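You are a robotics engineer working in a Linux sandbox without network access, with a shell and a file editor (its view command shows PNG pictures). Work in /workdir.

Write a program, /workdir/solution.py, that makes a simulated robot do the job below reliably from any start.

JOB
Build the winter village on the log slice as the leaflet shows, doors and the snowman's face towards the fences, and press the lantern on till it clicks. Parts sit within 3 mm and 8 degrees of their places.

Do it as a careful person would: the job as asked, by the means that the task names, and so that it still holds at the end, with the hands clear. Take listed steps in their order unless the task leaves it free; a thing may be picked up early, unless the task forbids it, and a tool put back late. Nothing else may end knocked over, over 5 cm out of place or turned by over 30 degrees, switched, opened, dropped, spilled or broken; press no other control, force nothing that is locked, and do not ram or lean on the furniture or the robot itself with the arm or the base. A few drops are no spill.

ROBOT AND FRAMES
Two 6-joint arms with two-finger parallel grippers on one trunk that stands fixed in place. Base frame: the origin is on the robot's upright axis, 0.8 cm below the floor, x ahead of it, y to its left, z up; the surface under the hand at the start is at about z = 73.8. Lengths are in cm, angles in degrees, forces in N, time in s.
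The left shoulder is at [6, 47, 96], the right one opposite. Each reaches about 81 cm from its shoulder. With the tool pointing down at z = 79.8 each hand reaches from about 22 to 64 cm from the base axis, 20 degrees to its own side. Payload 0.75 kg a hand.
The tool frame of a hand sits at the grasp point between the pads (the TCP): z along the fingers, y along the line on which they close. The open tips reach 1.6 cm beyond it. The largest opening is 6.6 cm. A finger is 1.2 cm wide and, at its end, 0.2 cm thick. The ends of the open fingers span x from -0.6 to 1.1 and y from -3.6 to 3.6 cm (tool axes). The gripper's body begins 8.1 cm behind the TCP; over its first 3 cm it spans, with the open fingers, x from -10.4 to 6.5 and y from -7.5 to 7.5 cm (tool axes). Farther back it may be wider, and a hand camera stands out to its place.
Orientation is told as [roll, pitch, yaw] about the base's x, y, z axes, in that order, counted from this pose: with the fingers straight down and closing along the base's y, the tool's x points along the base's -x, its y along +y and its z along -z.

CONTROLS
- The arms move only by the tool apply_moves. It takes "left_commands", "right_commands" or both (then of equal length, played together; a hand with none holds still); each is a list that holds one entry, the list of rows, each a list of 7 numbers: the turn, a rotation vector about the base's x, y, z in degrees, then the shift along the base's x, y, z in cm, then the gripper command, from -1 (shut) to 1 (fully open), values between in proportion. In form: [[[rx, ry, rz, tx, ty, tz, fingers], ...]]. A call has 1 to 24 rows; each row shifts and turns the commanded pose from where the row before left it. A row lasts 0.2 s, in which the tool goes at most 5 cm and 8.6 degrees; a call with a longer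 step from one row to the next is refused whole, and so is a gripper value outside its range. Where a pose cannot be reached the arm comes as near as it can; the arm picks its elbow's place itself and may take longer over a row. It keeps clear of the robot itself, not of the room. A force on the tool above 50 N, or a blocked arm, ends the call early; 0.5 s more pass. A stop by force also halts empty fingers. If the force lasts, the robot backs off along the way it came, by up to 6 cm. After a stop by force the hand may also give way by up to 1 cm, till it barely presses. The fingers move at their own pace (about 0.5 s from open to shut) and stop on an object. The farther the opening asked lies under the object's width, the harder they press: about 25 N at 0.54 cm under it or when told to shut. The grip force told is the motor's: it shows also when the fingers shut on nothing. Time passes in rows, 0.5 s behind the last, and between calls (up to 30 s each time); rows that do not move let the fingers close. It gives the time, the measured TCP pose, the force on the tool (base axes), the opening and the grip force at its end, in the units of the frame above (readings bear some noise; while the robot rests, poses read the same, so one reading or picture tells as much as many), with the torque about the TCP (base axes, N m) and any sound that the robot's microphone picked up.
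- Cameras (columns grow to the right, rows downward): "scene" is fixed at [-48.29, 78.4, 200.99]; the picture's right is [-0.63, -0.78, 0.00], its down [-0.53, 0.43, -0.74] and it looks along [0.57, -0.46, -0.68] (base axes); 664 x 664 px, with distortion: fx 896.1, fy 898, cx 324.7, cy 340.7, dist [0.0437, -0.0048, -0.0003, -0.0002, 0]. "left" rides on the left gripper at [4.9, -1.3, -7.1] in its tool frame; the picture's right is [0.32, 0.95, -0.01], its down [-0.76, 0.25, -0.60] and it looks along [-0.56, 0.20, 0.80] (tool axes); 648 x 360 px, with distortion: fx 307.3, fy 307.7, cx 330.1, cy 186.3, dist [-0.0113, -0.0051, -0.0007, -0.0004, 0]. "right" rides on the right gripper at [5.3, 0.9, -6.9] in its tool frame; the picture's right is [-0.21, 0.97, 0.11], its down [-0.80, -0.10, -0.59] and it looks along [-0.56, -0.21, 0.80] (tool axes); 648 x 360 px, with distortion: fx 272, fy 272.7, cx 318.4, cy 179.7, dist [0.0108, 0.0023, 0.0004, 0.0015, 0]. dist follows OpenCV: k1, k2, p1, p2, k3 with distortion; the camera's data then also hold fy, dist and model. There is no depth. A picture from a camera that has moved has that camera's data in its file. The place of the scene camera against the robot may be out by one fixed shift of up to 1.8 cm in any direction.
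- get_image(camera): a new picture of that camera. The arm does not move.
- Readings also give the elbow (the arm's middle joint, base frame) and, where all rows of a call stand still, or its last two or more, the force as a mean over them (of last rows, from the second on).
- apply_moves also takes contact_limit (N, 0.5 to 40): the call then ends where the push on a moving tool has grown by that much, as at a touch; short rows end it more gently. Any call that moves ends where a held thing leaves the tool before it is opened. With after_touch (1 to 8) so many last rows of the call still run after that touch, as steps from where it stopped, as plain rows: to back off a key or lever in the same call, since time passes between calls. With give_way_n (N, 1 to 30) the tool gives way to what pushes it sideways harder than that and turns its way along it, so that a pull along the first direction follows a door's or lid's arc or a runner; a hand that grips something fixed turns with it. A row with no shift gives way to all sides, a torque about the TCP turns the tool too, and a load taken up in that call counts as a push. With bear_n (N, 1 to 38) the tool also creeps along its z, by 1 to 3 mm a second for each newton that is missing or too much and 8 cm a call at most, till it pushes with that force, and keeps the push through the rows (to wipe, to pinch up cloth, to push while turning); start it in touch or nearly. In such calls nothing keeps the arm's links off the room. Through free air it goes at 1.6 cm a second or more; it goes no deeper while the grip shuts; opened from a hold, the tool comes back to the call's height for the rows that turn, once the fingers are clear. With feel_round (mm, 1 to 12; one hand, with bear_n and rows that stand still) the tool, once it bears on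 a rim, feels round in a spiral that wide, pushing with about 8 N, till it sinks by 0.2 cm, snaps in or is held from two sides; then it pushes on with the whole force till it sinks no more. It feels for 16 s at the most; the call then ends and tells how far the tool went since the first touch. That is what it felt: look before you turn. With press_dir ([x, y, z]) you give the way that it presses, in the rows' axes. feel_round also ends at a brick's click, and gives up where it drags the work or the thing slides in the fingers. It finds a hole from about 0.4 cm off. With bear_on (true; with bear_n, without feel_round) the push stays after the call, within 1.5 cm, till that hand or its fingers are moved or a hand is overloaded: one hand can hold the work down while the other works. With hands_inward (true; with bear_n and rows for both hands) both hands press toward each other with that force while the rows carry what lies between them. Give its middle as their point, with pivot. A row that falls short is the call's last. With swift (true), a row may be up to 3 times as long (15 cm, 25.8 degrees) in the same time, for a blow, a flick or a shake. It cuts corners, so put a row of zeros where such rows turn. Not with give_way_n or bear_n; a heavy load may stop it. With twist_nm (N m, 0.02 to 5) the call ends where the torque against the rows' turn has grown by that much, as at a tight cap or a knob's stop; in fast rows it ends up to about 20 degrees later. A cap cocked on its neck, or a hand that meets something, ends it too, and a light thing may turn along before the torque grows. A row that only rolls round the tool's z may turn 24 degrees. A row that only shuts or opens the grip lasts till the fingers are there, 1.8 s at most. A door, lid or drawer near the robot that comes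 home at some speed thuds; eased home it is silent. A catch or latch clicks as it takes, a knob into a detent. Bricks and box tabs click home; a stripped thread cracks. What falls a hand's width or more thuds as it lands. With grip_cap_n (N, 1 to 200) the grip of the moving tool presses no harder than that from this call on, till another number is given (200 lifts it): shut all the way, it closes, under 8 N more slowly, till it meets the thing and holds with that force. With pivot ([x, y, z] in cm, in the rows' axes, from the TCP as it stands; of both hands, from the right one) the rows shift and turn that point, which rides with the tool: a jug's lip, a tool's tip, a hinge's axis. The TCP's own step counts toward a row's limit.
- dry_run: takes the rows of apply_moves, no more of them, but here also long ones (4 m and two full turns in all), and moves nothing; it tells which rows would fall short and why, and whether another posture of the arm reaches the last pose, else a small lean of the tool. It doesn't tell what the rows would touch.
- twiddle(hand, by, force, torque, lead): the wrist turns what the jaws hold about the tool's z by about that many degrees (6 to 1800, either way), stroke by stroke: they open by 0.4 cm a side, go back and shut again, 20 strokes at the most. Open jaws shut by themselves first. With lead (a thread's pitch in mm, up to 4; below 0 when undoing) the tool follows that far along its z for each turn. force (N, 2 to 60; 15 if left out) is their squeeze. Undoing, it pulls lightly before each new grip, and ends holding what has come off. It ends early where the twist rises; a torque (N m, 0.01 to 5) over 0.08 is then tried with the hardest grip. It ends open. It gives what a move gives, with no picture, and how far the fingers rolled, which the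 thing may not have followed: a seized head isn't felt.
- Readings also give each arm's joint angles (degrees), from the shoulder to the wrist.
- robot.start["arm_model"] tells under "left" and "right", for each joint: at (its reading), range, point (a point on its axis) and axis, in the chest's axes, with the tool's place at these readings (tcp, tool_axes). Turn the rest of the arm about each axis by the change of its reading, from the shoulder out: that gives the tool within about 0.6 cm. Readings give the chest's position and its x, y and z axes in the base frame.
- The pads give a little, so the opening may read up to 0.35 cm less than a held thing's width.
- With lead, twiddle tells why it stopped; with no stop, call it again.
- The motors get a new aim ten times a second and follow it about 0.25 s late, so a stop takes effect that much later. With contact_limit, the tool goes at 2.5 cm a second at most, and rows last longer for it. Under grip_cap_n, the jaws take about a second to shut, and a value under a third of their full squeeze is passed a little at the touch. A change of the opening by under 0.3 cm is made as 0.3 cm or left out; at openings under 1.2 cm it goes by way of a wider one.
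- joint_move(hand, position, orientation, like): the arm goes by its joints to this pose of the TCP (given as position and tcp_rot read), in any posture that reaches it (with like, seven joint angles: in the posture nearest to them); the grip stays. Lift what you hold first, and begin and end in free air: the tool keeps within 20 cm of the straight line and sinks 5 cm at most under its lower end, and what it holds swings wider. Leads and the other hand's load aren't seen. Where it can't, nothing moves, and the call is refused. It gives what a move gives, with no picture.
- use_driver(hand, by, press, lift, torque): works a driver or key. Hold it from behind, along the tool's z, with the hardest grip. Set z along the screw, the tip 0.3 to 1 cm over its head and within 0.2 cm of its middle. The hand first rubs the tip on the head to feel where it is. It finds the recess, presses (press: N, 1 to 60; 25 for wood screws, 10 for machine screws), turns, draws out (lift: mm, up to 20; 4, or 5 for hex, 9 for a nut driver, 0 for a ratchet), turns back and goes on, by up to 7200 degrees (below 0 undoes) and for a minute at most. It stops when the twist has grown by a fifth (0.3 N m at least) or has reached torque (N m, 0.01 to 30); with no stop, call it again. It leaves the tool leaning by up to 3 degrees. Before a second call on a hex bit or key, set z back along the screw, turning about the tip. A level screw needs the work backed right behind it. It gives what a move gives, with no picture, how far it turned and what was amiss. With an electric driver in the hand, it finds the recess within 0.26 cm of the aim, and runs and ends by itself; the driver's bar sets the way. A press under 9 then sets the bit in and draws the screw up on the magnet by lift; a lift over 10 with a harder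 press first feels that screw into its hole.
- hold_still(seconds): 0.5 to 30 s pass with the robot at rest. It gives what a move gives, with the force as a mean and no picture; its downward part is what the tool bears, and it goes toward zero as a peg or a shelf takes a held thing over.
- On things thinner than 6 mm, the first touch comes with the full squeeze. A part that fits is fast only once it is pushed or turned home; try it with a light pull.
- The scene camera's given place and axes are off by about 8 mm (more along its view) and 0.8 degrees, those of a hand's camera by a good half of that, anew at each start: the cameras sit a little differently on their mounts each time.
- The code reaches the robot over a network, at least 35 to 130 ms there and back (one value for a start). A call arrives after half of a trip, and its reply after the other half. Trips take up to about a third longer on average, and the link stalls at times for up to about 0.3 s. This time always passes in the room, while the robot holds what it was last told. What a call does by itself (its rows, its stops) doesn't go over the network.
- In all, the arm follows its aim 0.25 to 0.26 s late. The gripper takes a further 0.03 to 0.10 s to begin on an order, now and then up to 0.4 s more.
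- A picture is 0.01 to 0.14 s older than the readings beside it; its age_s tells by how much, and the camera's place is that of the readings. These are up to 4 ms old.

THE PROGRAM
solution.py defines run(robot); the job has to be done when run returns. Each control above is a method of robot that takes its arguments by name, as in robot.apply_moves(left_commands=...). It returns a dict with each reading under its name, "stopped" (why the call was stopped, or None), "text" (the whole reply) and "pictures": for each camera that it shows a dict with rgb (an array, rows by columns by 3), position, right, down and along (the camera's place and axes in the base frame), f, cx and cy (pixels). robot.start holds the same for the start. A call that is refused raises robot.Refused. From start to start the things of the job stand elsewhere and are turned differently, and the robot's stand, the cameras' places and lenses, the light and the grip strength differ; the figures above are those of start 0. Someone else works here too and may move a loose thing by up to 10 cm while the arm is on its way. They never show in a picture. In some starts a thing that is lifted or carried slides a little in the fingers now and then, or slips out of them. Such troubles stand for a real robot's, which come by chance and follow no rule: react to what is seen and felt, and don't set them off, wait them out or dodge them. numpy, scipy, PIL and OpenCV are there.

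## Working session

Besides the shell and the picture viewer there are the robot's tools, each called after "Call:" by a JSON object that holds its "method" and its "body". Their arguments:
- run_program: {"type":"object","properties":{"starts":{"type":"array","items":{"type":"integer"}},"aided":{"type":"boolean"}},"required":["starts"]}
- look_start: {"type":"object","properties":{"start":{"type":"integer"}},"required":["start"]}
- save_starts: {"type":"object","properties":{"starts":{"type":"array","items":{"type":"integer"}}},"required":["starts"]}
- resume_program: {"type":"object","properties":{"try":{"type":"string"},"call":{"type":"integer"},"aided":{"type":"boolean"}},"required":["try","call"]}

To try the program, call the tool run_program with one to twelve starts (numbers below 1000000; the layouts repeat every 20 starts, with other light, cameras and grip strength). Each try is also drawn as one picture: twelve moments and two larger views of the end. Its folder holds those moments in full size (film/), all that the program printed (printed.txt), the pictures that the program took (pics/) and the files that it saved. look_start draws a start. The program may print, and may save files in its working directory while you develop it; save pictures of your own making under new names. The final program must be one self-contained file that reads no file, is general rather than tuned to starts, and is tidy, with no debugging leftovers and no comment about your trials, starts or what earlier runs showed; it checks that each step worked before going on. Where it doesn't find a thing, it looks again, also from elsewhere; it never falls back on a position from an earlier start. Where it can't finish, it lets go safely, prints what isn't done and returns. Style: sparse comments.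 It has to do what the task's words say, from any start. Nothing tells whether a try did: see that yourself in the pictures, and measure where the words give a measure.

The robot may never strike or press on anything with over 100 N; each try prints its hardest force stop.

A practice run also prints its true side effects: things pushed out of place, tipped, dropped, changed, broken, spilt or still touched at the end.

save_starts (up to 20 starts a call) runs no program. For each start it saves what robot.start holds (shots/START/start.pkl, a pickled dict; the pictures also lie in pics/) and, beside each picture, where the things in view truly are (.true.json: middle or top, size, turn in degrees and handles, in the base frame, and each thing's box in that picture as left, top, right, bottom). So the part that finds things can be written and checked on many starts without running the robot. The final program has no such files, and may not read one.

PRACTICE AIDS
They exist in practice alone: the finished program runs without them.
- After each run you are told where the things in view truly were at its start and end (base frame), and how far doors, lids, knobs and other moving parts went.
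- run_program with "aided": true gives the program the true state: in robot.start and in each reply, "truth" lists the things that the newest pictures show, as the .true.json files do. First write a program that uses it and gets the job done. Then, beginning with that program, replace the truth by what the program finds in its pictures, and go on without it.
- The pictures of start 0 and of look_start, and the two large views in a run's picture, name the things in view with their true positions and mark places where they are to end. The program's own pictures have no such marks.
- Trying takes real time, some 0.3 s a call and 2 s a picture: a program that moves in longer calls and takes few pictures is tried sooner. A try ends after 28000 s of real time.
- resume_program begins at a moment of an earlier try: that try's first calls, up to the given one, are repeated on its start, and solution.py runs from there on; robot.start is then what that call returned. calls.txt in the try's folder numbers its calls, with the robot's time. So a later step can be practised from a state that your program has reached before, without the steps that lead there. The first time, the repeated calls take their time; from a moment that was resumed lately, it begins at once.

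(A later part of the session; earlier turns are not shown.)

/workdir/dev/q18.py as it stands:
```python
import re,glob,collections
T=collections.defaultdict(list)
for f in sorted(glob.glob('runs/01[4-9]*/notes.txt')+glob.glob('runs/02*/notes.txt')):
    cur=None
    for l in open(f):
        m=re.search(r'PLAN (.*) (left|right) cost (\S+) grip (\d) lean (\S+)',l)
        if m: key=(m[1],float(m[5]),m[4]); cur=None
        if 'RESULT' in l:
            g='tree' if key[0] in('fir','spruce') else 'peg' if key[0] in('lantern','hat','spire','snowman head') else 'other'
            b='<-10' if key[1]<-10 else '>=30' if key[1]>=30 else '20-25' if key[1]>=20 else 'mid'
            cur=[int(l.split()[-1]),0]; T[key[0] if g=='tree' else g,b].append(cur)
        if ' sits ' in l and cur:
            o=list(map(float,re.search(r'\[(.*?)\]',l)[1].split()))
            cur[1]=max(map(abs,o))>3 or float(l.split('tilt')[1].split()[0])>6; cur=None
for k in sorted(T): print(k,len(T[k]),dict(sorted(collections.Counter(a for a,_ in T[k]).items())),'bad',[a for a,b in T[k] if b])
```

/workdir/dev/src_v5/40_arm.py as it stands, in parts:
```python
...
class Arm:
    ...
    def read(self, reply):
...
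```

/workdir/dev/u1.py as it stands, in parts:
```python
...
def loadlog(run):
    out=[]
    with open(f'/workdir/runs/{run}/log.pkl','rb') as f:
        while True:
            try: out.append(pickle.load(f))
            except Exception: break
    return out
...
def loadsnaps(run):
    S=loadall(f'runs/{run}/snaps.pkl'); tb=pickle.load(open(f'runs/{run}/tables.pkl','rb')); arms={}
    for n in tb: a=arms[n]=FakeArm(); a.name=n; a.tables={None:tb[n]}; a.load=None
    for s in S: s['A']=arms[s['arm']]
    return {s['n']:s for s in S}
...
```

```bash
cd /workdir; export OMP_NUM_THREADS=1; grep -E "PLAN|hardship|RESULT|UNFIN|sits" runs/019_start114/notes.txt | cut -c1-150; (python3 dev/replay.py 019_start114 | tail -2) ; dev/nt 019_start121 415 450
```

```text
  93   164   47   hardship 67.35 26.59
 107   232   48 PLAN fence left cost 0.27 grip 0 lean 5.00 
 130   272   49  RESULT fence attempt 0
 136   281   49   sits fence [0.15 0.07 0.56] tilt 0.24 turned 0.03
 136   281   49 PLAN fence right cost 2.31 grip 0 lean 15.00 
 168   340   50  RESULT fence attempt 1
 174   349   50   sits fence [0.12 0.24 0.52] tilt 0.28 turned 0.06
 174   349   50 PLAN cottage right cost 5.03 grip 1 lean 25.00 
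 194   375   51  RESULT cottage attempt 0
 200   386   51   sits cottage [-0.29  0.39 -0.18] tilt 0.45 turned 0.38
 200   386   52 PLAN church left cost 23.58 grip 0 lean 10.00 rest
 235   445   54   sits church [-138.6   -46.      7.69] tilt 0.23 turned 93.37
 241   455   55 PLAN church left cost 18.02 grip 3 lean 55.00 
 260   483   56  RESULT church attempt 0
 266   493   56   sits church [0.25 0.11 0.06] tilt 0.82 turned 0.48
 266   493   57 PLAN tower right cost 19.63 grip 0 lean 5.00 rest
 291   533   58   sits tower [ 238.4  -179.26  -17.43] tilt 0.20 turned 64.26
 291   533   58 PLAN tower left cost 14.52 grip 1 lean 50.00 
 345   627   60  RESULT tower attempt 9
 359   654   61   sits tower [ 233.   -181.11  -17.45] tilt 0.29 turned 70.12
 365   662   62 PLAN tower left cost 17.21 grip 1 lean -45.00 
 391   712   63  RESULT tower attempt 0
 397   725   63   sits tower [ 0.48  0.31 -0.98] tilt 0.08 turned 0.24
 397   725   63 PLAN brown roof right cost 11.59 grip 0 lean 10.00 rest
 421   761   64   sits brown roof [  93.8  -124.48  -54.54] tilt 0.25 turned 63.39
 421   761   64 PLAN brown roof right cost 2.44 grip 1 lean 20.00 
 441   796   65  RESULT brown roof attempt 0
 447   807   65   sits brown roof [-0.34  0.08 -0.09] tilt 0.51 turned 0.52
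 447   807   65 PLAN blue roof left cost inf grip 0 lean -5.00 
 447   807   82   hardship 45.20 15.57
 447   807   82 UNFINISHED no hand gets at the spot
Not finished: no hand gets at the spot. Not in place: blue roof, spire, snowman body, snowman head, hat, lamp post, lantern, fir, fir, spruce, spruce. Lantern clicked: False.
019_start114 448
 417 track snowman head met 0.74 judge 0.74 [ 0.03 -0.32 0.99 -0.14 0.24 0.94]
 417 front snowman head lead 0.48 0.51 3.00
 417 sits snowman head [-0.07 0.14 -0.89] tilt 0.81 turned 1.22
 417 PLAN hat right cost 0.17 grip 0 lean 5.00 
 419 track hat met 0.76 judge 0.00 [ 0.14 -0.06 0.35 0.2 0.65 -0.24]
 421 track hat met 0.79 judge 0.00 [ 0.21 -0.02 -0.31 -0.14 0.12 -0.32]
 423 track hat met 0.75 judge 0.00 [ 0.15 0.11 -0.28 0.13 0.14 0. ]
 424 gripped 1.59 miss [0.62 0.34 0.97]
 425 SAYS stopped in row 3 (right hand): the force on the tool passed its limit at 57 N (the readings are from after the stop); the commanded pose is now the
 427 hold met 0.62 slid 0.42 w 1.45 [ 0.08 -0.33 -0.01 0.55 -0.15 0.39] [ 0.68 -18.02 0.06 -2.61 -0.12 4.46]
 429 hold met 0.77 slid 0.39 w 1.45 [ 0.38 -1.13 -0.01 0.21 -0.11 0.46] [ 2.74 -17.65 0.55 -1.65 -0.42 2.41]
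 429 track snowman head met 0.88 judge 0.73 [ 0. 0.03 -0.02 -0.3 0.18 0.01]
 431 hold met 0.83 slid 0.39 w 1.45 [ 0.33 -1.18 -0. 0.16 -0.11 0.48] [ 1.62 -19.26 0.4 -1.65 -0.4 1.92]
 431 track snowman head met 0.83 judge 0.00 [-0. 0.03 -0.05 -0.15 0.05 0.01]
 433 hold met 0.83 slid 0.52 w 1.45 [ 0.27 -1.04 -0.02 0.21 -0.1 0.47] [ 2.35 -18.26 0.56 -1.99 -0.48 3.14]
 433 track snowman head met 0.84 judge 0.59 [-0.01 0.07 -0.03 -0.06 -0.14 -0.03]
 433 at mouth [-0.51 0.28 6.26] [-0.51 0.28 6.26] way [-0.93 0.36] [ 0.09 0.1 -0.03]
 434 pecked [ 0.26 0.84 -3.27] [5.3 6.1 3.9]
 435 pecked [-1.26 0.77 -3.37] [3.5 2.9 2.8]
 436 down [-1.08 0.3 -0.78] [-2. -1.3 2.7]
 437 hold met 0.84 slid 0.50 w 1.45 [ 0.33 -1.03 -0.02 0.21 -0.09 0.5 ] [ 2.12 -18.26 0.48 -1.98 -0.49 3.14]
 437 RESULT hat attempt 0
 443 track hat met 0.80 judge 0.41 [ 0.8 -1.1 0.17 0.76 -0.53 -0.78]
 443 sits hat [-0.25 0.22 -1.35] tilt 1.32 turned 0.20
 443 PLAN lamp post left cost 0.15 grip 0 lean 5.00 
 447 track lamp post met 0.84 judge 0.55 [-0.03 0.04 0.72 0.2 -0.31 -0.24]
 449 track lamp post met 0.87 judge 0.72 [ 0.07 -0.04 0.6 0.04 -0.17 -0.29]
```

```bash
cd /workdir; export OMP_NUM_THREADS=1; dev/nt 019_start114 92 108; grep -h -E "dragged|slice moved" -A1 runs/01[5-9]*/notes.txt | grep -v -E "PLAN|^--" | cut -c1-170; cat > tmp/x.py <<'E'
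exec(open('dev/u1.py').read())
for run,a,b in (('019_start114',92,102),('019_start121',420,428)):
    L=loadlog(run)
    for n in range(a,b):
        nm,k,o=L[n]
        if nm!='apply_moves': continue
        h=list(k)[0].split('_')[0]
        rows=np.array(k[h+'_commands'][0])
        print(n,h,len(rows),rows[:,:6].sum(0),np.array(o[h+'_position']),np.array(o[h+'_joint angles']),o[h+'_wrist_force'],o[h+'_gripper_width'],o[h+'_finger_force'])
E
python3 tmp/x.py
```

```text
 93 mat [ 0. 0. -0. -0. 0. -0.]
 93 seen cottage 1.84 [ 66.08 -17.56 73.98]
 93 front cottage lead 0.24 0.44 180.00
 93 seen blue roof 2.00 [52.44 31.48 74.08]
 93 seen brown roof 1.63 [ 59.83 -18.86 74.02]
 93 seen spire 2.41 [35.35 38.49 74.11]
 93 seen tower 1.63 [ 60.26 -29.09 73.91]
 93 front tower lead 0.54 0.59 180.00
 93 seen church 1.41 [60.96 26.83 74.1 ]
 93 front church lead 0.19 0.20 0.00
 93 seen snowman body 1.98 [ 52.88 -25.53 73.97]
 93 seen snowman head 1.28 [ 50.76 -19.87 73.97]
 93 front snowman head lead 0.52 0.54 -78.00
 93 seen fence 1.37 [ 43.26 -21.17 74.11]
 93 seen fence 1.11 [39.83 27.34 74.15]
 93 seen spruce 2.47 [62.04 38.42 74.06]
 93 seen spruce 2.14 [50.87 41.11 74.11]
 93 seen fir 2.32 [42.54 39.06 74.11]
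 93 seen fir 1.44 [ 66.57 -28.4 73.94]
 93 seen lamp post 1.85 [45.8 30. 73.26]
 93 seen lantern 1.35 [ 43.53 -11.23 73.95]
 93 seen hat 1.83 [ 46.27 -27.02 74.03]
 93 hardship 67.35 26.59
 99 dragged [array([53.06, 7.93, 75.8 ]), array([48.72, 9.8 , 75.8 ])] [ 4.05 -0.87 7.99]
 107 slice moved [-0.01 -0.01 0.29 -0.19 0.1 0.02]
 107 PLAN fence left cost 0.27 grip 0 lean 5.00 
  98   178   19   dragged [array([50.99,  6.94, 76.78]), array([48.43, 10.62, 76.78])] [ 1.38 -1.94  7.6 ]
 105   190   19    slice 0.97 [-0.07  0.03 -0.12 -0.24  0.36 -0.1 ]
 105   190   19   slice moved [-0.07  0.03  0.08 -0.08  0.11 -0.01]
 308   513   33   dragged [array([51.16,  7.36, 76.77]), array([48.29, 10.57, 76.77])] [ 1.11 -4.19  5.63]
 315   525   34    slice 0.95 [-0.03 -0.05 -0.05  0.22  0.01 -0.07]
 315   525   34   slice moved [-0.03 -0.04  3.2  -1.79  2.93 -0.02]
 147   305   55   dragged [array([47.52,  9.61, 75.64]), array([43.11, 12.41, 75.64])] [ 3.58 -2.07  4.34]
 155   321   56    slice 0.97 [-0.06 -0.03 -0.06  0.12 -0.2  -0.03]
 155   321   56   slice moved [-0.06 -0.04 -6.91 -3.33  1.61 -0.  ]
  98   197   55   dragged [array([46.23, 12.13, 75.73]), array([41.68,  9.97, 75.73])] [5.98 2.9  2.38]
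 105   209   55    slice 0.98 [ 0.01  0.01  0.   -0.13  0.08 -0.23]
 105   209   55   slice moved [ 0.01  0.01 -2.28 -2.82 -1.51 -0.02]
  99   204   39   dragged [array([52.99,  7.93, 75.74]), array([48.64,  9.8 , 75.74])] [4.7  0.38 4.02]
 107   219   40    slice 0.97 [ 0.02 -0.04  0.06  0.1   0.05  0.01]
 107   219   40   slice moved [ 0.02 -0.04  4.35 -3.24  1.9   0.  ]
  99   206   44   dragged [array([46.43, -7.23, 76.34]), array([41.24, -6.94, 76.34])] [ 6.61 -1.26  3.3 ]
 107   222   44    slice 0.98 [ 0.02 -0.01  0.06 -0.04 -0.31 -0.19]
 107   222   44   slice moved [ 0.02 -0.01 -6.85 -3.48 -0.29 -0.02]
 109   206   25   dragged [array([48.88,  7.89, 76.87]), array([44.35,  9.84, 76.87])] [ 0.98 -2.52  3.5 ]
 116   218   27    slice 0.96 [ 0.01 -0.05  0.03 -0.02 -0.    0.05]
 116   218   27   slice moved [ 0.01 -0.05  6.   -3.33  2.04  0.01]
 863  1688  194   dragged [array([46.72, -0.8 , 75.61]), array([41.48, -0.61, 75.61])] [ 8.54 -1.53  4.19]
 871  1702  194    slice 0.97 [ 0.06  0.03  0.01  0.03 -0.22 -0.05]
 871  1702  194   slice moved [ 0.06  0.04 -7.1  -3.32 -0.45 -0.  ]
 112   236   55   dragged [array([48.81, 14.05, 76.26]), array([44.16, 11.72, 76.26])] [3.23 2.38 2.16]
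 120   251   56    slice 0.94 [ 0.01  0.03 -0.1   0.22  0.07 -0.21]
 120   251   56   slice moved [ 0.01  0.03  5.47 -3.52 -1.71 -0.02]
 122   257   70   dragged [array([47.63,  9.68, 75.61]), array([42.69, 10.09, 75.61])] [4.39 2.08 3.65]
 130   272   71    slice 0.96 [-0.02 -0.03 -0.06  0.1   0.03 -0.04]
 130   272   71   slice moved [-0.02 -0.03 -6.42 -3.65  0.38 -0.  ]
  98   195   63   dragged [array([46.21, 12.07, 75.66]), array([41.66,  9.9 , 75.66])] [8.25 4.15 2.65]
 105   207   63    slice 0.98 [-0.05 -0.03 -0.06 -0.04  0.14 -0.38]
 105   207   63   slice moved [-0.05 -0.03 -2.16 -2.54 -1.4  -0.04]
  99   199   42   dragged [array([53.07,  7.84, 75.75]), array([48.72,  9.71, 75.75])] [3.52 0.51 8.09]
 107   213   43    slice 0.97 [ 0.    0.    0.06 -0.24 -0.11  0.08]
 107   213   43   slice moved [ 0.    0.    4.48 -3.29  1.81  0.01]
 110   215   24   dragged [array([50.98,  6.9 , 76.85]), array([48.42, 10.58, 76.85])] [ 1.79 -5.81  5.81]
 117   228   24    slice 0.96 [-0.04 -0.01  0.02 -0.03 -0.03 -0.13]
 117   228   24   slice moved [-0.04 -0.01  2.51 -1.88  2.81 -0.01]
 100   200   49   dragged [array([46.46, -7.23, 76.34]), array([41.27, -6.94, 76.34])] [ 5.45 -0.44  3.65]
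 108   215   51    slice 0.98 [ 0.06  0.02 -0.03 -0.11  0.04 -0.07]
 108   215   51   slice moved [ 0.06  0.02 -6.73 -3.54 -0.3  -0.01]
  98   194   36   dragged [array([44.57,  4.69, 76.45]), array([39.96,  7.1 , 76.45])] [ 3.4  -1.66  3.6 ]
 105   207   37    slice 0.98 [-0.03 -0.01 -0.06 -0.01 -0.01 -0.06]
 105   207   37   slice moved [-0.03 -0.01 -5.64 -3.07  1.92 -0.01]
 109   213   24   dragged [array([48.85,  7.92, 76.87]), array([44.33,  9.87, 76.87])] [ 3.01 -2.27  3.  ]
 116   226   26    slice 0.97 [ 0.03 -0.04  0.03  0.2  -0.12  0.04]
 116   226   26   slice moved [ 0.03 -0.05  5.85 -3.25  1.86  0.  ]
 100   207   30   dragged [array([46.61, -0.78, 75.54]), array([41.37, -0.59, 75.54])] [ 5.89 -2.31  4.55]
 108   222   31    slice 0.98 [ 0.01  0.01 -0.    0.02  0.08 -0.02]
 108   222   31   slice moved [ 0.01  0.01 -8.21 -3.5  -0.51 -0.  ]
 120   252   76   dragged [array([47.53,  9.64, 75.59]), array([42.59, 10.06, 75.59])] [6.8  1.58 3.03]
 128   268   76    slice 0.96 [-0.01 -0.04 -0.04 -0.09 -0.03 -0.11]
 128   268   76   slice moved [-0.01 -0.04 -6.22 -3.31  0.25 -0.01]
  97   189   66   dragged [array([46.28, 12.13, 75.65]), array([41.02, 12.26, 75.65])] [5.22 0.29 2.53]
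 104   201   67    slice 0.97 [-0.03 -0.03 -0.03  0.07 -0.14 -0.19]
 104   201   67   slice moved [-0.03 -0.03 -5.49 -3.57  0.03 -0.02]
 100   205   49   dragged [array([53.13,  7.93, 75.74]), array([47.97,  7.48, 75.74])] [5.39 0.97 4.52]
 108   220   49    slice 0.97 [-0.02 -0.01  0.03 -0.09  0.01  0.09]
 108   220   49   slice moved [-0.02 -0.    7.49 -3.71 -0.12  0.01]
 111   217   26   dragged [array([50.96,  6.92, 76.76]), array([48.4 , 10.61, 76.76])] [ 0.04 -2.86  4.8 ]
 118   229   27    slice 0.96 [-0.03 -0.01 -0.02 -0.15 -0.08 -0.06]
 118   229   27   slice moved [-0.03 -0.01  2.75 -2.08  3.15 -0.01]
 122   263   79   dragged [array([47.63,  9.69, 75.58]), array([42.69, 10.11, 75.58])] [5.54 2.11 3.59]
 130   279   80    slice 0.96 [ 0.02 -0.06 -0.    0.31  0.09 -0.14]
 130   279   80   slice moved [ 0.03 -0.06 -5.86 -3.54  0.38 -0.01]
 122   264   77   dragged [array([46.15, 12.08, 75.62]), array([40.89, 12.21, 75.62])] [5.96 1.12 2.92]
 129   276   77    slice 0.99 [-0.01 -0.02  0.    0.03  0.08  0.02]
 129   276   77   slice moved [-0.01 -0.02 -5.55 -3.36  0.27  0.  ]
  99   216   47   dragged [array([53.06,  7.93, 75.8 ]), array([48.72,  9.8 , 75.8 ])] [ 4.05 -0.87  7.99]
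 107   232   48    slice 0.98 [-0.01 -0.01 -0.04  0.05  0.05  0.17]
 107   232   48   slice moved [-0.01 -0.01  0.29 -0.19  0.1   0.02]
 100   201   55   dragged [array([46.53, -7.25, 76.32]), array([41.35, -6.96, 76.32])] [ 3.27 -1.03  7.17]
 108   216   56    slice 0.98 [ 0.05 -0.04 -0.02  0.03  0.04 -0.21]
 108   216   56   slice moved [ 0.05 -0.04 -2.86 -1.15 -0.26 -0.02]
  97   190   25   dragged [array([46.43, 17.64, 75.43]), array([41.19, 17.31, 75.43])] [4.03 1.71 1.4 ]
 104   201   26    slice 0.97 [-0.02 -0.    0.03  0.02 -0.15 -0.15]
 104   201   26   slice moved [-0.02 -0.    8.71 -3.7   0.13 -0.01]
  98   194   38   dragged [array([44.55,  4.71, 76.3 ]), array([39.95,  7.12, 76.3 ])] [ 4.   -2.34  3.78]
 105   206   38    slice 0.98 [-0.02 -0.04 -0.07  0.15  0.19  0.02]
 105   206   38   slice moved [-0.02 -0.04 -4.75 -3.01  1.9   0.  ]
 109   211   31   dragged [array([48.85,  7.9 , 76.92]), array([44.33,  9.85, 76.92])] [ 4.06 -2.29  3.85]
 116   224   32    slice 0.95 [-0.03 -0.03 -0.02 -0.17  0.16  0.12]
 116   224   32   slice moved [-0.03 -0.03  5.17 -3.03  2.03  0.01]
 100   205   39   dragged [array([46.67, -0.84, 75.59]), array([42.16, -2.96, 75.59])] [4.01 1.74 5.47]
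 108   220   40    slice 0.95 [ 0.03 -0.01 -0.02 -0.01  0.17 -0.17]
 108   220   40   slice moved [ 0.03 -0.01 -7.05 -3.15 -1.77 -0.02]
  98   197   75   dragged [array([47.56,  9.63, 75.62]), array([42.62, 10.05, 75.62])] [ 4.71 -0.05  3.35]
 106   212   76    slice 0.96 [ 0.   -0.01  0.    0.14  0.09 -0.2 ]
 106   212   76   slice moved [ 0.   -0.01 -5.38 -3.69  0.2  -0.02]
  97   191   70   dragged [array([46.22, 12.09, 75.57]), array([41.67,  9.93, 75.57])] [6.5  2.54 2.38]
 104   203   70    slice 0.98 [-0.03  0.    0.01  0.05  0.3  -0.1 ]
 104   203   70   slice moved [-0.03  0.   -2.04 -2.68 -1.59 -0.01]
92 left 9 [-9.66 -0.83 -5.97 18.29  0.15  1.84] [59.34 32.4  92.34] [ 14.7  44.7   0.   46.9   1.6  88.5 108.7] [-21.5, 5.7, -3.5] 6.59 0.0
94 left 24 [   9.41   -8.94 -161.48   -2.43  -14.11   -6.6 ] [56.71 18.27 85.49] [ 30.   52.1   0.   46.2  -1.4  78.1 -37.4] [-19.4, 11.4, -0.1] 0.0 25.4
95 left 19 [  14.26   -8.49 -122.13   -4.64  -10.25   -4.73] [52.18  8.05 80.66] [  41.5   57.6    0.    45.2   -4.3   69.8 -148. ] [-17.1, 15.2, 1.6] 0.0 26.2
96 left 5 [-1.   -0.56  0.23  0.44  0.42 -1.9 ] [52.67  8.27 79.07] [  40.9   57.9    0.    47.8   -4.1   65.1 -148.4] [6.8, -6.7, 3.6] 0.0 25.8
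97 left 5 [ 0.3   0.09 -0.06 -0.24 -0.17 -1.65] [52.46  8.26 77.3 ] [  41.1   59.2    0.    48.7   -4.2   63.1 -148.2] [-12.4, 11.0, 1.7] 0.0 25.9
98 left 24 [-1.6  -1.83  0.16 -2.73  0.92  2.38] [49.54  9.62 78.06] [  42.1   50.2    0.    65.4   -5.2   54.5 -146.1] [15.1, -13.5, -2.4] 0.0 26.1
99 left 9 [ 0.1   0.11  0.1  -1.1   0.49 -0.12] [48.54 10.1  78.06] [  42.4   48.2    0.    69.3   -5.3   52.9 -145.6] [15.1, -12.4, -3.0] 0.0 25.8
100 left 6 [-0.62 -0.62 -0.73  0.11  0.08  4.77] [48.36 10.24 82.21] [  42.5   43.7    0.    69.4   -5.2   57.1 -146.2] [3.3, -2.0, -6.6] 0.0 26.2
101 left 24 [-34.96  11.07 159.24  -0.75  -5.91   8.03] [48.03  3.71 92.25] [48.4 47.6  0.  42.8 -7.8 77.7 21.4] [-8.1, 9.0, -0.4] 6.59 0.0
420 right 5 [-0.51  1.75  0.89 -0.75  0.42 -4.34] [ 35.84 -33.63  78.21] [ 20.5  19.1   0.  125.1   9.9  37.3 -90.5] [3.0, 0.6, 4.6] 3.39 0.1
422 right 3 [ 0.14 -0.24 -0.39  0.04  0.05 -1.92] [ 35.8  -33.59  76.18] [ 20.5  22.4   0.  125.4  11.   33.5 -91.6] [1.3, 0.0, 3.8] 3.39 0.0
424 right 4 [0. 0. 0. 0. 0. 0.] [ 35.85 -33.58  76.17] [ 20.5  22.4   0.  125.5  11.1  33.3 -91.7] [2.9, -1.0, 11.9] 1.59 33.5
425 right 4 [ 0.73 -2.    0.17  0.86  0.31  2.41] [ 35.84 -33.48  76.47] [ 20.6  21.9   0.  125.7  11.2  33.3 -91.5] [-0.8, 0.2, 2.6] 1.45 32.8
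426 right 3 [0. 0. 0. 0. 0. 0.] [ 35.84 -33.48  76.47] [ 20.6  21.9   0.  125.7  11.2  33.3 -91.5] [-1.0, 0.7, 2.9] 1.45 33.1
```

```bash
cd /workdir; grep -H "SAYS stopped" runs/01[4-9]*/notes.txt | sed 's/runs\///; s/\/notes.txt//' | cut -c1-170; for p in hat lantern; do grep -h -A14 "PLAN $p" runs/01[6-9]*/notes.txt | grep -E "gripped" -A1 | grep -oE "gripped [0-9.]+| w [0-9.]+" | tr '\n' ' ' | sed 's/gripped/|/g'; echo; done
```

```text
014_start25: 621   996   48   SAYS stopped in row 4 (left hand): the held thing left the tool; the commanded pose is now the measured one
014_start34: 595   902   58   SAYS stopped in row 4 (left hand): the held thing left the tool; the commanded pose is now the measured one
014_start36: 679  1086   48   SAYS stopped in row 12 (right hand): the held thing left the tool; the commanded pose is now the measured one
015_start41: 530   815   33   SAYS stopped in row 4 (left hand): the held thing left the tool; the commanded pose is now the measured one
015_start41: 557   854   33   SAYS stopped in row 4 (left hand): the held thing left the tool; the commanded pose is now the measured one
015_start41: 607   927   37   SAYS stopped in row 4 (right hand): the held thing left the tool; the commanded pose is now the measured one
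015_start47: 723  1170   84   SAYS stopped in row 6 (left hand): the held thing left the tool; the commanded pose is now the measured one
015_start54: 401   668   56   SAYS stopped in row 13 (right hand): the held thing left the tool; the commanded pose is now the measured one
015_start54: 785  1272   80   SAYS stopped in row 4 (left hand): the held thing left the tool; the commanded pose is now the measured one
015_start54: 843  1360   83   SAYS stopped in row 11 (right hand): the held thing left the tool; the commanded pose is now the measured one
016_start69: 218   390   68   SAYS stopped in row 4 (left hand): the held thing left the tool; the commanded pose is now the measured one
017_start72: 604   961   41   SAYS stopped in row 4 (left hand): the held thing left the tool; the commanded pose is now the measured one
017_start79: 532   879   43   SAYS stopped in row 4 (left hand): the held thing left the tool; the commanded pose is now the measured one
017_start89: 592   936   92   SAYS stopped in row 4 (left hand): the held thing left the tool; the commanded pose is now the measured one
017_start94: 459   774   66   SAYS stopped in row 4 (left hand): the held thing left the tool; the commanded pose is now the measured one
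018_start106: 169   308   25   SAYS stopped in row 4 (right hand): the held thing left the tool; the commanded pose is now the measured one
018_start110: 554   877   40   SAYS stopped in row 4 (left hand): the held thing left the tool; the commanded pose is now the measured one
019_start117: 660  1077   55   SAYS stopped in row 4 (left hand): the held thing left the tool; the commanded pose is now the measured one
019_start118: 545   867   56   SAYS stopped in row 4 (left hand): the held thing left the tool; the commanded pose is now the measured one
019_start121: 425   730   62   SAYS stopped in row 3 (right hand): the force on the tool passed its limit at 57 N (the readings are from after the stop); the commanded po
| 1.59  w 1.52 | 1.45  w 1.45 | 1.47  w 1.47 | 1.47  w 1.47 | 1.54  w 1.47 | 1.46  w 1.46 | 1.48  w 1.48 | 1.52  w 1.46 | 1.48  w 1.47 | 1.52  w 1.44 | 1.52  w 1.52 | 1.49  w 1.49 | 1.56  w 1.48 | 1.59  w 1.47 | 1.60  w 1.46 | 1.44  w 1.44 | 1.48  w 1.48 | 1.44  w 1.44 | 1.46  w 1.46 | 1.56  w 1.46 | 1.46  w 1.46 | 1.48  w 1.44 | 1.53  w 1.47 | 1.47  w 1.47 | 1.46  w 1.46 | 1.46  w 1.46 | 1.47  w 1.45 | 1.46  w 1.46 | 1.43  w 1.43 | 1.44  w 1.44 | 1.47  w 1.47 | 1.52  w 1.46 | 1.50  w 1.50 | 1.46  w 1.46 | 1.53  w 1.46 | 1.46  w 1.46 | 1.45  w 1.45 | 1.51  w 1.45 | 1.47  w 1.47 | 1.48  w 1.46 | 1.50  w 1.47 | 1.50  w 1.47 | 1.59 | 1.50  w 1.46 | 1.50  w 1.47 | 1.46  w 1.46 
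| 1.52  w 1.52 | 1.54  w 1.54 | 1.51  w 1.51 | 1.53  w 1.53 | 1.50  w 1.50 | 1.48  w 1.48 | 1.50  w 1.50 | 1.56  w 1.56 | 1.52  w 1.52 | 1.51  w 1.51 | 1.52  w 1.52 | 1.54  w 1.54 | 1.49  w 1.49 | 1.49  w 1.49 | 1.64  w 1.64 | 1.51  w 1.51 | 1.50  w 1.50 | 1.57  w 1.57 | 1.51  w 1.51 | 1.54  w 1.54 | 1.60  w 1.60 | 1.51  w 1.51 | 1.51  w 1.51 | 1.52  w 1.52 | 1.46  w 1.46 | 1.54  w 1.54 | 1.51  w 1.51 | 1.49  w 1.49 | 1.53  w 1.53 | 1.58  w 1.58 | 1.53  w 1.53 | 1.52  w 1.52 | 1.47  w 1.47 | 1.56  w 1.56 | 1.51  w 1.51 | 1.50  w 1.50 | 1.48  w 1.48 | 1.49  w 1.49 | 1.49  w 1.49 | 1.51  w 1.51 | 1.53  w 1.53 | 1.49  w 1.49 | 1.50  w 1.50 | 1.62  w 1.62 | 1.54  w 1.54 | 1.50  w 1.50 | 1.50  w 1.50 | 1.52  w 1.52 
```

```bash
cd /workdir; cat dev/src/30_vision.py; cat dev/src/20_shapes.py
```

```text
# ---------------------------------------------------------------- pictures

RECESS, MAT, TABLE = -0.8, -2.4, -3.6  # heights from the slice's face
MAT_HALF = np.array([37.9, 15.9])


def camera_pose(picture):
    T = shift(picture['position'])
    T[:3, :3] = Rotation.from_matrix(np.transpose([picture['right'], picture['down'], picture['along']])).as_matrix()
    return T


def sample(image, pixels, mode=cv2.INTER_LINEAR):
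    flat = np.float32(pixels).reshape(-1, 2)
    padded = np.zeros((len(flat) // 512 + 1, 512, 2), np.float32)
    padded.reshape(-1, 2)[:len(flat)] = flat
    values = cv2.remap(image, padded, None, mode).reshape((-1,) + image.shape[2:])
    return values[:len(flat)].reshape(pixels.shape[:-1] + image.shape[2:])


class View:
    """An undistorted picture with its camera's pose. What lies below floor is out of sight."""
    floor = -np.inf

    def __init__(self, picture, pose=None):
        self.set_lens(np.array([picture['f'], picture.get('fy', picture['f'])]), np.array([picture['cx'], picture['cy']]))
        rgb = np.ascontiguousarray(picture['rgb'], np.uint8)
        maps = cv2.initUndistortRectifyMap(self.K, np.float64(picture.get('dist', np.zeros(5))), None, self.K,
                                           rgb.shape[1::-1], cv2.CV_32FC1)
        self.set_colours(cv2.remap(rgb, *maps, cv2.INTER_CUBIC, borderMode=cv2.BORDER_REPLICATE))
        inside = cv2.remap(np.ones(rgb.shape[:2], np.uint8), *maps, cv2.INTER_NEAREST)
        self.frame = cv2.erode(inside, np.ones((5, 5)), borderValue=0)
        self.clear = self.frame.copy()
        self.pose = camera_pose(picture) if pose is None else pose

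    def set_lens(self, focal, middle):
        self.focal, self.middle = focal, middle
        self.K = np.array([[focal[0], 0, middle[0]], [0, focal[1], middle[1]], [0, 0, 1]])

    def set_colours(self, rgb):
        self.rgb, self.smooth = rgb, cv2.GaussianBlur(np.float32(rgb), (0, 0), 0.7)

    def coarsened(self, size):
        """The same view with larger pixels and without fine grain."""
        def shrunk(image, mode=cv2.INTER_NEAREST):
            return cv2.resize(image, None, None, 1 / size, 1 / size, mode)

        view = copy.copy(self)
        view.set_lens(self.focal / size, (self.middle + 0.5) / size - 0.5)
        view.set_colours(shrunk(cv2.medianBlur(self.rgb, 2 * round(2 * size) + 1), cv2.INTER_AREA))
        view.frame, view.clear, view.codes = map(shrunk, (self.frame, self.clear, self.codes))
        return view

    def pixels(self, points):
        P = (self.K @ inverse(self.pose)[:3]).astype(points.dtype)
        u, v, depth = P[:, :3] @ points.reshape(-1, 3).T + P[:, 3:]
        depth = np.where(depth > 0.05, depth, 1e-3)
        return np.stack([u / depth, v / depth], -1).reshape(points.shape[:-1] + (2,))

    def cover(self, hulls, margin=2):
        """Mask of the pixels that convex sets of points cover."""
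        mask = np.zeros_like(self.frame)
        for corners in hulls:
            outline = cv2.convexHull(np.int32(np.rint(np.clip(self.pixels(corners), -9000, 9000))))
            cv2.fillConvexPoly(mask, outline, 1)
        return cv2.dilate(mask, np.ones((2 * margin + 1, 2 * margin + 1)))

    def without(self, hulls):
        """The same view with the pixels of some things left out."""
        view = copy.copy(self)
        ahead = [hull for hull in hulls if np.all((hull - self.pose[:3, 3]) @ self.pose[:3, 2] > 0.3)]
        view.clear = self.clear & ~self.cover(ahead, 3)
        return view

    def ground_cover(self, points):
        """Like cover, for a dense set of points of which some may be behind the camera."""
        ahead = points[(points - self.pose[:3, 3]) @ self.pose[:3, 2] > 2]
        return self.cover([ahead] if len(ahead) else [], 0)

    def encode(self, S, mat):
        """Gives each pixel a code for its colour and for what lies behind: table, mat or slice."""
        sheet = grid(np.linspace(-1, 1, 20), np.linspace(-1, 1, 10), [0])
        log = carried(S, np.r_[SLICE_POINTS, SLICE_POINTS + MAT * UP] * [1.05, 1.06, 1])
        zone = np.maximum(self.ground_cover(carried(mat, sheet * [*MAT_HALF - 0.8, 1])), 2 * self.ground_cover(log))
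        self.codes = (self.rgb >> 3) @ np.int32([1024, 32, 1]) + np.int32(zone) * 32 ** 3
        self.work = self.clear & self.ground_cover(carried(mat, sheet * [*MAT_HALF + 14, 1]))


FINGER_TIP = np.array([[-.07, 0, 1.6], [.92, 0, 1.6], [-.07, .18, 1.6], [.92, .18, 1.6],
                       [-2.04, .54, -4], [2.05, .54, -4], [-2.04, 2.65, -4], [2.05, 2.65, -4]])
FINGER_ROOT = np.array([[x, y, z] for x, z in [(-2.04, -4), (2, -3.75), (2.7, -4.5), (2.9, -5.1), (2.7, -5.7), (1.4, -8.1), (-3.5, -8.1)]
                        for y in (.155 - .097 * z, 2.7)])


def fingers(width):
    return [(corners + [0, width / 2, 0]) * [1, side, 1] for corners in (FINGER_TIP, FINGER_ROOT) for side in (-1, 1)]


def finger_edges(view, T):
    """The fingers' outline in a view whose pose is in the tool's frame."""
    found = []
    for side in (-1, 1):
        for a, b, shares, outward in ((0, 4, np.linspace(.04, .95, 25), [-1, -1, 0]),
                                      (0, 1, np.linspace(.15, .85, 8), [0, -1, 1]),
                                      (3, 7, np.linspace(.04, .6, 25), [1, 1, 0])):
            if outward[1] > 0 or view.width / 2 - side * view.pose[1, 3] > 0.6:
                along = FINGER_TIP[b] - FINGER_TIP[a]
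                found += [np.multiply([FINGER_TIP[a] + share * along + [0, view.width / 2, 0], along, outward], [1, side, 1])
                          for share in shares]
    points, tangents, outward = np.swapaxes(found, 0, 1) @ T[:3, :3].T
    return points + T[:3, 3], tangents, outward


RECESSES = [(-4, 6, 2.85, 2.85), (.4, 6, 5.05, 3.65), (10.5, .5, 4.25, 3.25), (-5, -8.2, 5.65, 1.45), (2.8, -8.2, 5.65, 1.45)]
BORES = [(-10.5, 4, 3.13), (7.8, 7.2, 3.13), (-12.2, -3, 2.53), (10.2, -6.2, 2.53), (-4.5, -1.5, 2.22), (3.5, -1.8, 2.73)]


def slice_edges():
    """Points on the edges of the slice's pale face, with the directions in which it lies."""
    points, normals = [], []
    for x, y, long, wide in RECESSES:
        for side in (-1, 1):
            for a in np.linspace(-.42, .42, int(3 * long)):
                points.append([x + a * long, y + side * wide / 2, 0])
                normals.append([0, side, 0])
            for a in np.linspace(-.36, .36, int(3 * wide)):
                points.append([x + side * long / 2, y + a * wide, 0])
                normals.append([side, 0, 0])
    for (x, y, across), a in itertools.product(BORES, np.arange(0, 360, 20) * DEG):
        normals.append([np.cos(a), np.sin(a), 0])
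        points.append([x, y, 0] + np.multiply(normals[-1], across / 2))
    for a in np.arange(0, 360, 2) * DEG:
        normals.append(-unit(np.array([np.cos(a) / 16.3, np.sin(a) / 11.85, 0])))
        points.append([16.29 * np.cos(a), 11.85 * np.sin(a), 0] - normals[-1] * (.048 * np.sin(5 * a + .15) + .033 * np.sin(11 * a - 1.17)))
    return np.array(points), np.array(normals, float)


SLICE_POINTS, SLICE_NORMALS = slice_edges()
PALENESS = np.float32([0.1, 0.3, 0.6])
SLICE_SEEN = 0.45


def slopes(grey, blur):
    """Gradient field with the strong edges all equally long."""
    grey = cv2.GaussianBlur(grey, (0, 0), blur)
    field = np.dstack([cv2.Sobel(grey, -1, 1, 0), cv2.Sobel(grey, -1, 0, 1)]) / 8
    return field / (length(field)[..., None] + 9 / blur)


def search_slice(view, height):
    """Rough pose of the slice, wherever it lies in the picture."""
    cell, corner = 0.4, np.array([10.0, -55.0])
    spots = grid(np.arange(275), np.arange(190))[:, ::-1] * cell + corner
    pixels = view.pixels(np.c_[spots, np.full(len(spots), height)]).reshape(275, 190, 2)
    field = slopes(sample(view.smooth, pixels) @ PALENESS, 1) * sample(view.clear, pixels)[..., None]
    best = (-np.inf, None)
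    for yaw in np.arange(0, 360, 3) * DEG:
        template = np.zeros((91, 91, 2), np.float32)
        at = np.rint(carried(turn(2, yaw), SLICE_POINTS) / cell).astype(int) + 45
        np.add.at(template, (at[:, 1], at[:, 0]), carried(turn(2, yaw), SLICE_NORMALS)[:, :2])
        _, score, _, place = cv2.minMaxLoc(cv2.matchTemplate(field, template, cv2.TM_CCORR))
        if score > best[0]:
            best = (score, shift([*(corner + np.add(place, 45) * cell), height]) @ turn(2, yaw))
    return best[1]


def swing_to_slice(view, T, span):
    """The slice's pose T, swung about the camera by up to span degrees to match the picture."""
    field = slopes(view.smooth @ PALENESS, 2.5) * view.clear[..., None]
    points, normals = carried(T, SLICE_POINTS[::2]), SLICE_NORMALS[::2] @ T[:3, :3].T
    across = across_edges(view, points, np.cross(normals, UP), normals)[1]
    steps = np.arange(-span, span + 0.1, 0.8)
    swings = view.pose @ motion(grid(steps, steps, steps[::2], [0], [0], [0]) * DEG) @ inverse(view.pose)
    scores = np.sum(sample(field, view.pixels(carried(swings, points))) * across, (1, 2))
    return swings[np.argmax(scores)] @ T


def across_edges(view, points, tangents, outward):
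    """Pixels of edge points and the directions across their edges."""
    pixels = view.pixels(points)
    across = unit((view.pixels(points + 0.01 * tangents) - pixels)[:, ::-1] * [1, -1])
    side = np.sum((view.pixels(points + 0.01 * outward) - pixels) * across, 1)
    return pixels, across * np.where(side < 0, -1, 1)[:, None]


def nearest_edges(view, pixels, across, reach, contrast=None):
    """How far along `across` the picture has an edge, and how strong it is."""
    steps = np.arange(-reach - 1, reach + 1.1, 0.5)
    line = pixels[:, None] + steps[:, None] * across[:, None]
    colours = sample(view.smooth, line)
    rise = colours[:, 2:] - colours[:, :-2]
    rise = length(rise) / 1.7 if contrast is None else np.maximum(rise @ contrast, 0)
    a, b, c = rise[:, :-2], rise[:, 1:-1], rise[:, 2:]
    peak = b * (b >= a) * (b >= c) * sample(view.clear, line[:, 2:-2], cv2.INTER_NEAREST)
    best = np.arange(len(pixels)), np.argmax(peak * np.exp(-(steps[2:-2] / reach) ** 2), 1)
    finer = 0.25 * (a[best] - c[best]) / np.minimum(a[best] - 2 * b[best] + c[best], -1e-6)
    return steps[2:-2][best[1]] + np.clip(finer, -0.5, 0.5), peak[best]


def fit(views, edges_of, T, prior, reaches, anchor=None, contrast=None):
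    """Moves the pose T till its edges lie on those in the views.

    Gives the pose, the information that the views hold on it, and the share of edges met.
    """
    anchor = T if anchor is None else anchor
    for reach in reaches:
        rates, gaps, strengths = [], [], []
        for view in views:
            points, tangents, outward = edges_of(view, T)
            pixels, across = across_edges(view, points, tangents, outward)
            seen = sample(view.clear, pixels, cv2.INTER_NEAREST) > 0
            points, pixels, across = points[seen], pixels[seen], across[seen]
            gap, strength = nearest_edges(view, pixels, across, reach, contrast)
            depth = (points - view.pose[:3, 3]) @ view.pose[:3, 2]
            pull = np.c_[across * view.focal, -np.sum(across * (pixels - view.middle), 1)]
            pull = pull @ view.pose[:3, :3].T / depth[:, None]
            rates.append(np.c_[np.cross(points - T[:3, 3], pull), pull])
            gaps.append(gap)
            strengths.append(strength)
        rate, gap, strength = map(np.concatenate, (rates, gaps, strengths))
        trust = np.clip((strength - 2) / 8, 0, 1)
        spread, step = max(0.45, reach / 4), np.zeros(6)
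        for softness in (3, 1.5, 1, 1):
            weight = trust / (1 + ((gap - rate @ step) / (softness * spread)) ** 2) / (2 * spread) ** 2
            information = rate.T * weight @ rate
            step = np.linalg.solve(information + prior, rate.T * weight @ gap + prior @ change(T, anchor))
        T = nudged(T, step)
    met = (abs(gap - rate @ step) < 1) & (strength > 3)
    return T, information, met.sum() / (len(met) + 10)


def fit_slice(views, T, prior, reaches):
    def edges_of(view, T):
        normals = SLICE_NORMALS @ T[:3, :3].T
        return carried(T, SLICE_POINTS), np.cross(normals, T[:3, 2]), normals
    return fit(views, edges_of, T, prior, reaches, contrast=PALENESS)


def find_slice(view, T):
    """Fits the slice near T or, failing that, wherever it is in the picture."""
    found = fit_slice([view], swing_to_slice(view, T, 4), firmness(5, 5, 3, 3), [10, 6, 4, 2, 2])
    if found[2] > 0.55:
        return found
    return fit_slice([view], swing_to_slice(view, search_slice(view, T[2, 3]), 2.4), firmness(5, 10, 3, 3), [14, 10, 6, 4, 2, 2])


def least_squares(residuals, x, spread, rounds=4):
    for _ in range(rounds):
        r = residuals(x)
        J = np.stack([(residuals(x + step) - r) * 1e3 for step in np.diag(spread) * 1e-3], 1)
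        x = x - spread * np.linalg.solve(J.T @ J, J.T @ r)
    return x


# ---------------------------------------------------------------- shapes

class Solid:
    """A convex piece of one colour."""

    def __init__(self, paint, corners):
        corners = np.array(corners, float)
        hull = ConvexHull(corners)
        self.paint, self.corners, self.triangles = paint, corners[hull.vertices], corners[hull.simplices]
        self.normals = hull.equations[:, :3]
        self.planes = np.unique(hull.equations.round(5), axis=0)
        face, slot = np.nonzero(hull.neighbors > np.arange(len(hull.neighbors))[:, None])
        sides = hull.equations[np.c_[face, hull.neighbors[face, slot]]]
        bent = np.sum(sides[:, 0, :3] * sides[:, 1, :3], 1) < 0.9995
        self.sides = sides[bent]
        self.ends = corners[hull.simplices[face[:, None], (slot[:, None] + [1, 2]) % 3]][bent]


def box(paint, long, wide, low, high, x=0.0, y=0.0):
    return Solid(paint, grid([x - long / 2, x + long / 2], [y - wide / 2, y + wide / 2], [low, high]))


def lathe(paint, *profile, sides=28):
    """A round solid from (diameter, height) pairs."""
    angles = np.arange(sides) * 2 * np.pi / sides
    return Solid(paint, [[.502 * d * np.cos(a), .502 * d * np.sin(a), z] for d, z in profile for a in angles])


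def globe(paint, across, middle, low, high, sides=28):
    """A ball, cut off at two heights."""
    angles = np.linspace(*np.arcsin(np.clip(np.subtract([low, high], middle) * 2 / across, -.99, .99)), sides // 3 + 2)
    return lathe(paint, *zip(1.003 * across * np.cos(angles), middle + across / 2 * np.sin(angles)), sides=sides)


class Shape:
    """A union of solids."""

    def __init__(self, *solids):
        self.solids = solids
        self.corners, self.planes, self.sides, self.ends = (
            np.concatenate([getattr(solid, name) for solid in solids]) for name in ('corners', 'planes', 'sides', 'ends'))
        self.firsts = np.cumsum([0] + [len(solid.planes) for solid in solids[:-1]])
        self.sharp = np.sum(self.sides[:, 0, :3] * self.sides[:, 1, :3], 1) < 0.6
        self.middle = self.corners.max(0) * UP / 2
        self.skin, self.normals, self.paints = self.surface(1500)

    def surface(self, count):
        """Points scattered over the surface, with their normals and paints."""
        triangles = np.concatenate([solid.triangles for solid in self.solids])
        normals = np.concatenate([solid.normals for solid in self.solids])
        paints = np.concatenate([[solid.paint] * len(solid.normals) for solid in self.solids])
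        areas = length(np.cross(triangles[:, 1] - triangles[:, 0], triangles[:, 2] - triangles[:, 0]))
        random = np.random.default_rng(0)
        index = random.choice(len(areas), count, p=areas / areas.sum())
        points = np.einsum('nk,nkj->nj', random.dirichlet(np.ones(3), count), triangles[index])
        outer = self.distance(points) > -0.002
        return points[outer], normals[index][outer], paints[index][outer]

    def distance(self, points):
        """Roughly how far points lie outside."""
        return np.maximum.reduceat(points @ self.planes[:, :3].T + self.planes[:, 3], self.firsts, -1).min(-1)

    def hides(self, eye, points, skin=0.015):
        start = self.planes @ np.r_[eye, 1] + skin
        slope = (points - eye) @ self.planes[:, :3].T + 1e-12
        share = -start / slope
        enter = np.maximum.reduceat(np.where(slope < 0, share, 0), self.firsts, 1)
        leave = np.minimum.reduceat(np.where(slope > 0, share, 1), self.firsts, 1)
        return np.any(enter < np.minimum(leave, 1), 1)

    def edges(self, view, T, creases=True):
        """Points spread over the edges in view, with their directions and the outward sides."""
        eye = carried(inverse(T), view.pose[None, :3, 3])[0]
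        front = self.sides @ np.r_[eye, 1] > 0
        chosen = (front[:, 0] != front[:, 1]) | (self.sharp & front[:, 0] & creases)
        ends, outward = self.ends[chosen], self.sides[chosen, :, :3].sum(1)
        pixels = np.clip(view.pixels(carried(T, ends)), -200, 900)
        run = np.r_[0, np.cumsum(length(pixels[:, 1] - pixels[:, 0]) + 1e-6)]
        at = np.interp(np.arange(1, run[-1], max(2, run[-1] / 300)), run, np.arange(len(run)))
        index = at.astype(int)
        along = ends[index, 1] - ends[index, 0]
        points = ends[index, 0] + (at - index)[:, None] * along
        seen = ~self.hides(eye, points) & (carried(T, points)[:, 2] > view.floor)
        return carried(T, points[seen]), unit(along[seen]) @ T[:3, :3].T, outward[index][seen] @ T[:3, :3].T
```

```bash
cd /workdir; ls -la runs/*/snaps.pkl | awk '{print $9,$5}' | sed 's/runs\///; s/\/snaps.pkl//' | tr '\n' ';'; df -h . | tail -1; python3 -c "import cv2; print(cv2.__version__, hasattr(cv2,'SIFT_create'))"; cat dev/t_hold.py; cat dev/src/10_geom.py; python3 dev/q18.py
```

```text
013_start0 355468979;013_start1 295611512;013_start10 1058484587;013_start11 525620702;013_start14 565527930;013_start15 437610664;013_start18 465784655;013_start3 703992207;013_start4 346083656;013_start6 509209670;013_start7 475157506;013_start9 297962592;014_start22 308519904;014_start23 326118912;014_start25 361321823;014_start28 355451633;014_start30 339023293;014_start32 324952011;014_start33 380092026;014_start34 335515391;014_start36 389481452;014_start37 417665159;014_start38 296782686;014_start39 380102036;015_start40 367590229;015_start41 268125817;015_start44 329037265;015_start46 358317696;015_start47 338399279;015_start49 345431213;015_start51 318480078;015_start54 385265731;015_start55 336065066;015_start56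 337235042;015_start58 332548536;015_start59 372358711;016_start70 388782196;016_start76 385265177;018_start101 393454050;018_start106 377054228;018_start107 466089536;018_start109 429764390;019_start113 416899790;019_start114 196671397;019_start115 389954296;/dev/vda        252G   48G   34G  59% /
4.12.0 True
exec(open('dev/u1.py').read())
def note(*a): pass
def runhold(run,lo=0,hi=9999,show=False):
    S=loadsnaps(run); prev=None; ims=[]
    for n in sorted(S):
        s=S[n]
        if s['load'] is None or 'fit_hold' not in s['where']: prev=None; continue
        if not lo<=n<=hi: continue
        site=snapsite(s); v=snapview(s); a=s['A']; a.load=site.parts[s['load']]; a.tool=v.tool; a.width=v.width; a.look=lambda:v
        if prev is None: a.hold=a.first_hold=H0=s['hold']
        prev=a.first_hold; before=a.hold
        fit_hold(site,a,0.02 if 'pick' in s['where'] else 0.05)
        if prev is not a.first_hold or show:
            met=fit(site.focused([v],a.load),a.load.shape.edges,a.load.pose,firmness(.01,.01,.001,.001),[2])[2]
            print(run,n,a.load.name,'SLID'*(prev is not a.first_hold),'%.2f'%met,np.round(change(before,a.hold)/([DEG]*3+[.1]*3),1))
        if show: ims.append(overlay(v,a.load.shape,a.load.pose,220,1.25))
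    return ims
if __name__=='__main__':
    if len(sys.argv)==4: ims=runhold(sys.argv[1],int(sys.argv[2]),int(sys.argv[3]),True); mont(ims[::2][:15],5)
    else: runhold(sys.argv[1])
"""Builds the winter village on the log slice.

The arms are calibrated against the slice, every part is found by fitting its shape to the hand
cameras' pictures, and each step of the leaflet is checked before the next one begins.
Lengths are in cm and angles in radians; poses are 4 x 4 matrices in the base frame.
"""
import collections
import copy
import functools
import itertools

import cv2
import numpy as np
from scipy.spatial import ConvexHull
from scipy.spatial.transform import Rotation

DEG = np.pi / 180
UP = np.array([0.0, 0.0, 1.0])


class Unfinished(Exception):
    """The job cannot go on."""


# ---------------------------------------------------------------- geometry

def turn(axis, angle):
    angle = np.asarray(angle, float)
    i, j = (axis + 1) % 3, (axis + 2) % 3
    T = np.tile(np.eye(4), angle.shape + (1, 1))
    T[..., i, i] = T[..., j, j] = np.cos(angle)
    T[..., j, i] = np.sin(angle)
    T[..., i, j] = -T[..., j, i]
    return T


def shift(v):
    v = np.asarray(v, float)
    T = np.tile(np.eye(4), v.shape[:-1] + (1, 1))
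    T[..., :3, 3] = v
    return T


def raised(T, height):
    return shift(height * UP) @ T


def motion(v):
    """The pose with rotation vector v[:3] and position v[3:]."""
    v = np.asarray(v, float)
    T = shift(v[..., 3:])
    T[..., :3, :3] = Rotation.from_rotvec(v[..., :3]).as_matrix()
    return T


def inverse(T):
    out = np.zeros_like(T)
    out[..., :3, :3] = np.swapaxes(T[..., :3, :3], -1, -2)
    out[..., :3, 3:] = -out[..., :3, :3] @ T[..., :3, 3:]
    out[..., 3, 3] = 1
    return out


def nudged(T, v):
    """T turned about its own origin by v[:3] and shifted by v[3:], in the outer axes."""
    out = motion(v)
    out[..., :3, :3] = out[..., :3, :3] @ T[..., :3, :3]
    out[..., :3, 3] += T[..., :3, 3]
    return out


def change(A, B):
    """The v for which nudged(A, v) is B."""
    R = B[..., :3, :3] @ np.swapaxes(A[..., :3, :3], -1, -2)
    return np.concatenate([Rotation.from_matrix(R).as_rotvec(), B[..., :3, 3] - A[..., :3, 3]], -1)


def carried(T, points):
    return points @ np.swapaxes(T[..., :3, :3], -1, -2) + T[..., None, :3, 3]


def length(v):
    return np.sqrt(np.sum(np.square(v), -1))


def unit(v):
    return v / (length(v)[..., None] + 1e-12)


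def wrap(angle, period=2 * np.pi):
    return (angle + period / 2) % period - period / 2


def heading(T):
    return np.arctan2(T[..., 1, 0], T[..., 0, 0])


def grid(*axes):
    return np.stack(np.meshgrid(*axes, indexing='ij'), -1).reshape(-1, len(axes)).astype(float)


def firmness(tilt, yaw, across, height):
    """Information matrix of a pose from its spreads in degrees and cm."""
    return np.diag(np.array([tilt * DEG, tilt * DEG, yaw * DEG, across, across, height]) ** -2.0)
('fir', '20-25') 15 {0: 11, 1: 3, 9: 1} bad [9]
('fir', '<-10') 29 {0: 25, 1: 2, 2: 1, 4: 1} bad [4, 0, 0, 1]
('fir', '>=30') 5 {0: 4, 5: 1} bad [0]
('fir', 'mid') 89 {0: 68, 1: 15, 2: 6} bad [0]
('other', '20-25') 96 {0: 74, 1: 15, 2: 6, 4: 1} bad [0, 0]
('other', '<-10') 34 {0: 27, 1: 5, 2: 1, 9: 1} bad [9]
('other', '>=30') 50 {0: 32, 1: 9, 2: 4, 3: 2, 6: 1, 9: 2} bad [9, 9, 2]
('other', 'mid') 468 {0: 369, 1: 77, 2: 18, 5: 1, 9: 3} bad [9, 9, 9]
('peg', '20-25') 70 {0: 53, 1: 11, 2: 5, 3: 1} bad [2]
('peg', '<-10') 6 {0: 5, 1: 1} bad []
('peg', '>=30') 50 {0: 41, 1: 8, 2: 1} bad []
('peg', 'mid') 160 {0: 136, 1: 15, 2: 4, 3: 1, 4: 1, 5: 1, 9: 2} bad [0, 9, 9, 4]
('spruce', '20-25') 16 {0: 13, 2: 3} bad []
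('spruce', '>=30') 12 {0: 8, 2: 1, 3: 2, 6: 1} bad [3, 6]
('spruce', 'mid') 100 {0: 80, 1: 17, 2: 2, 5: 1} bad [0]
```

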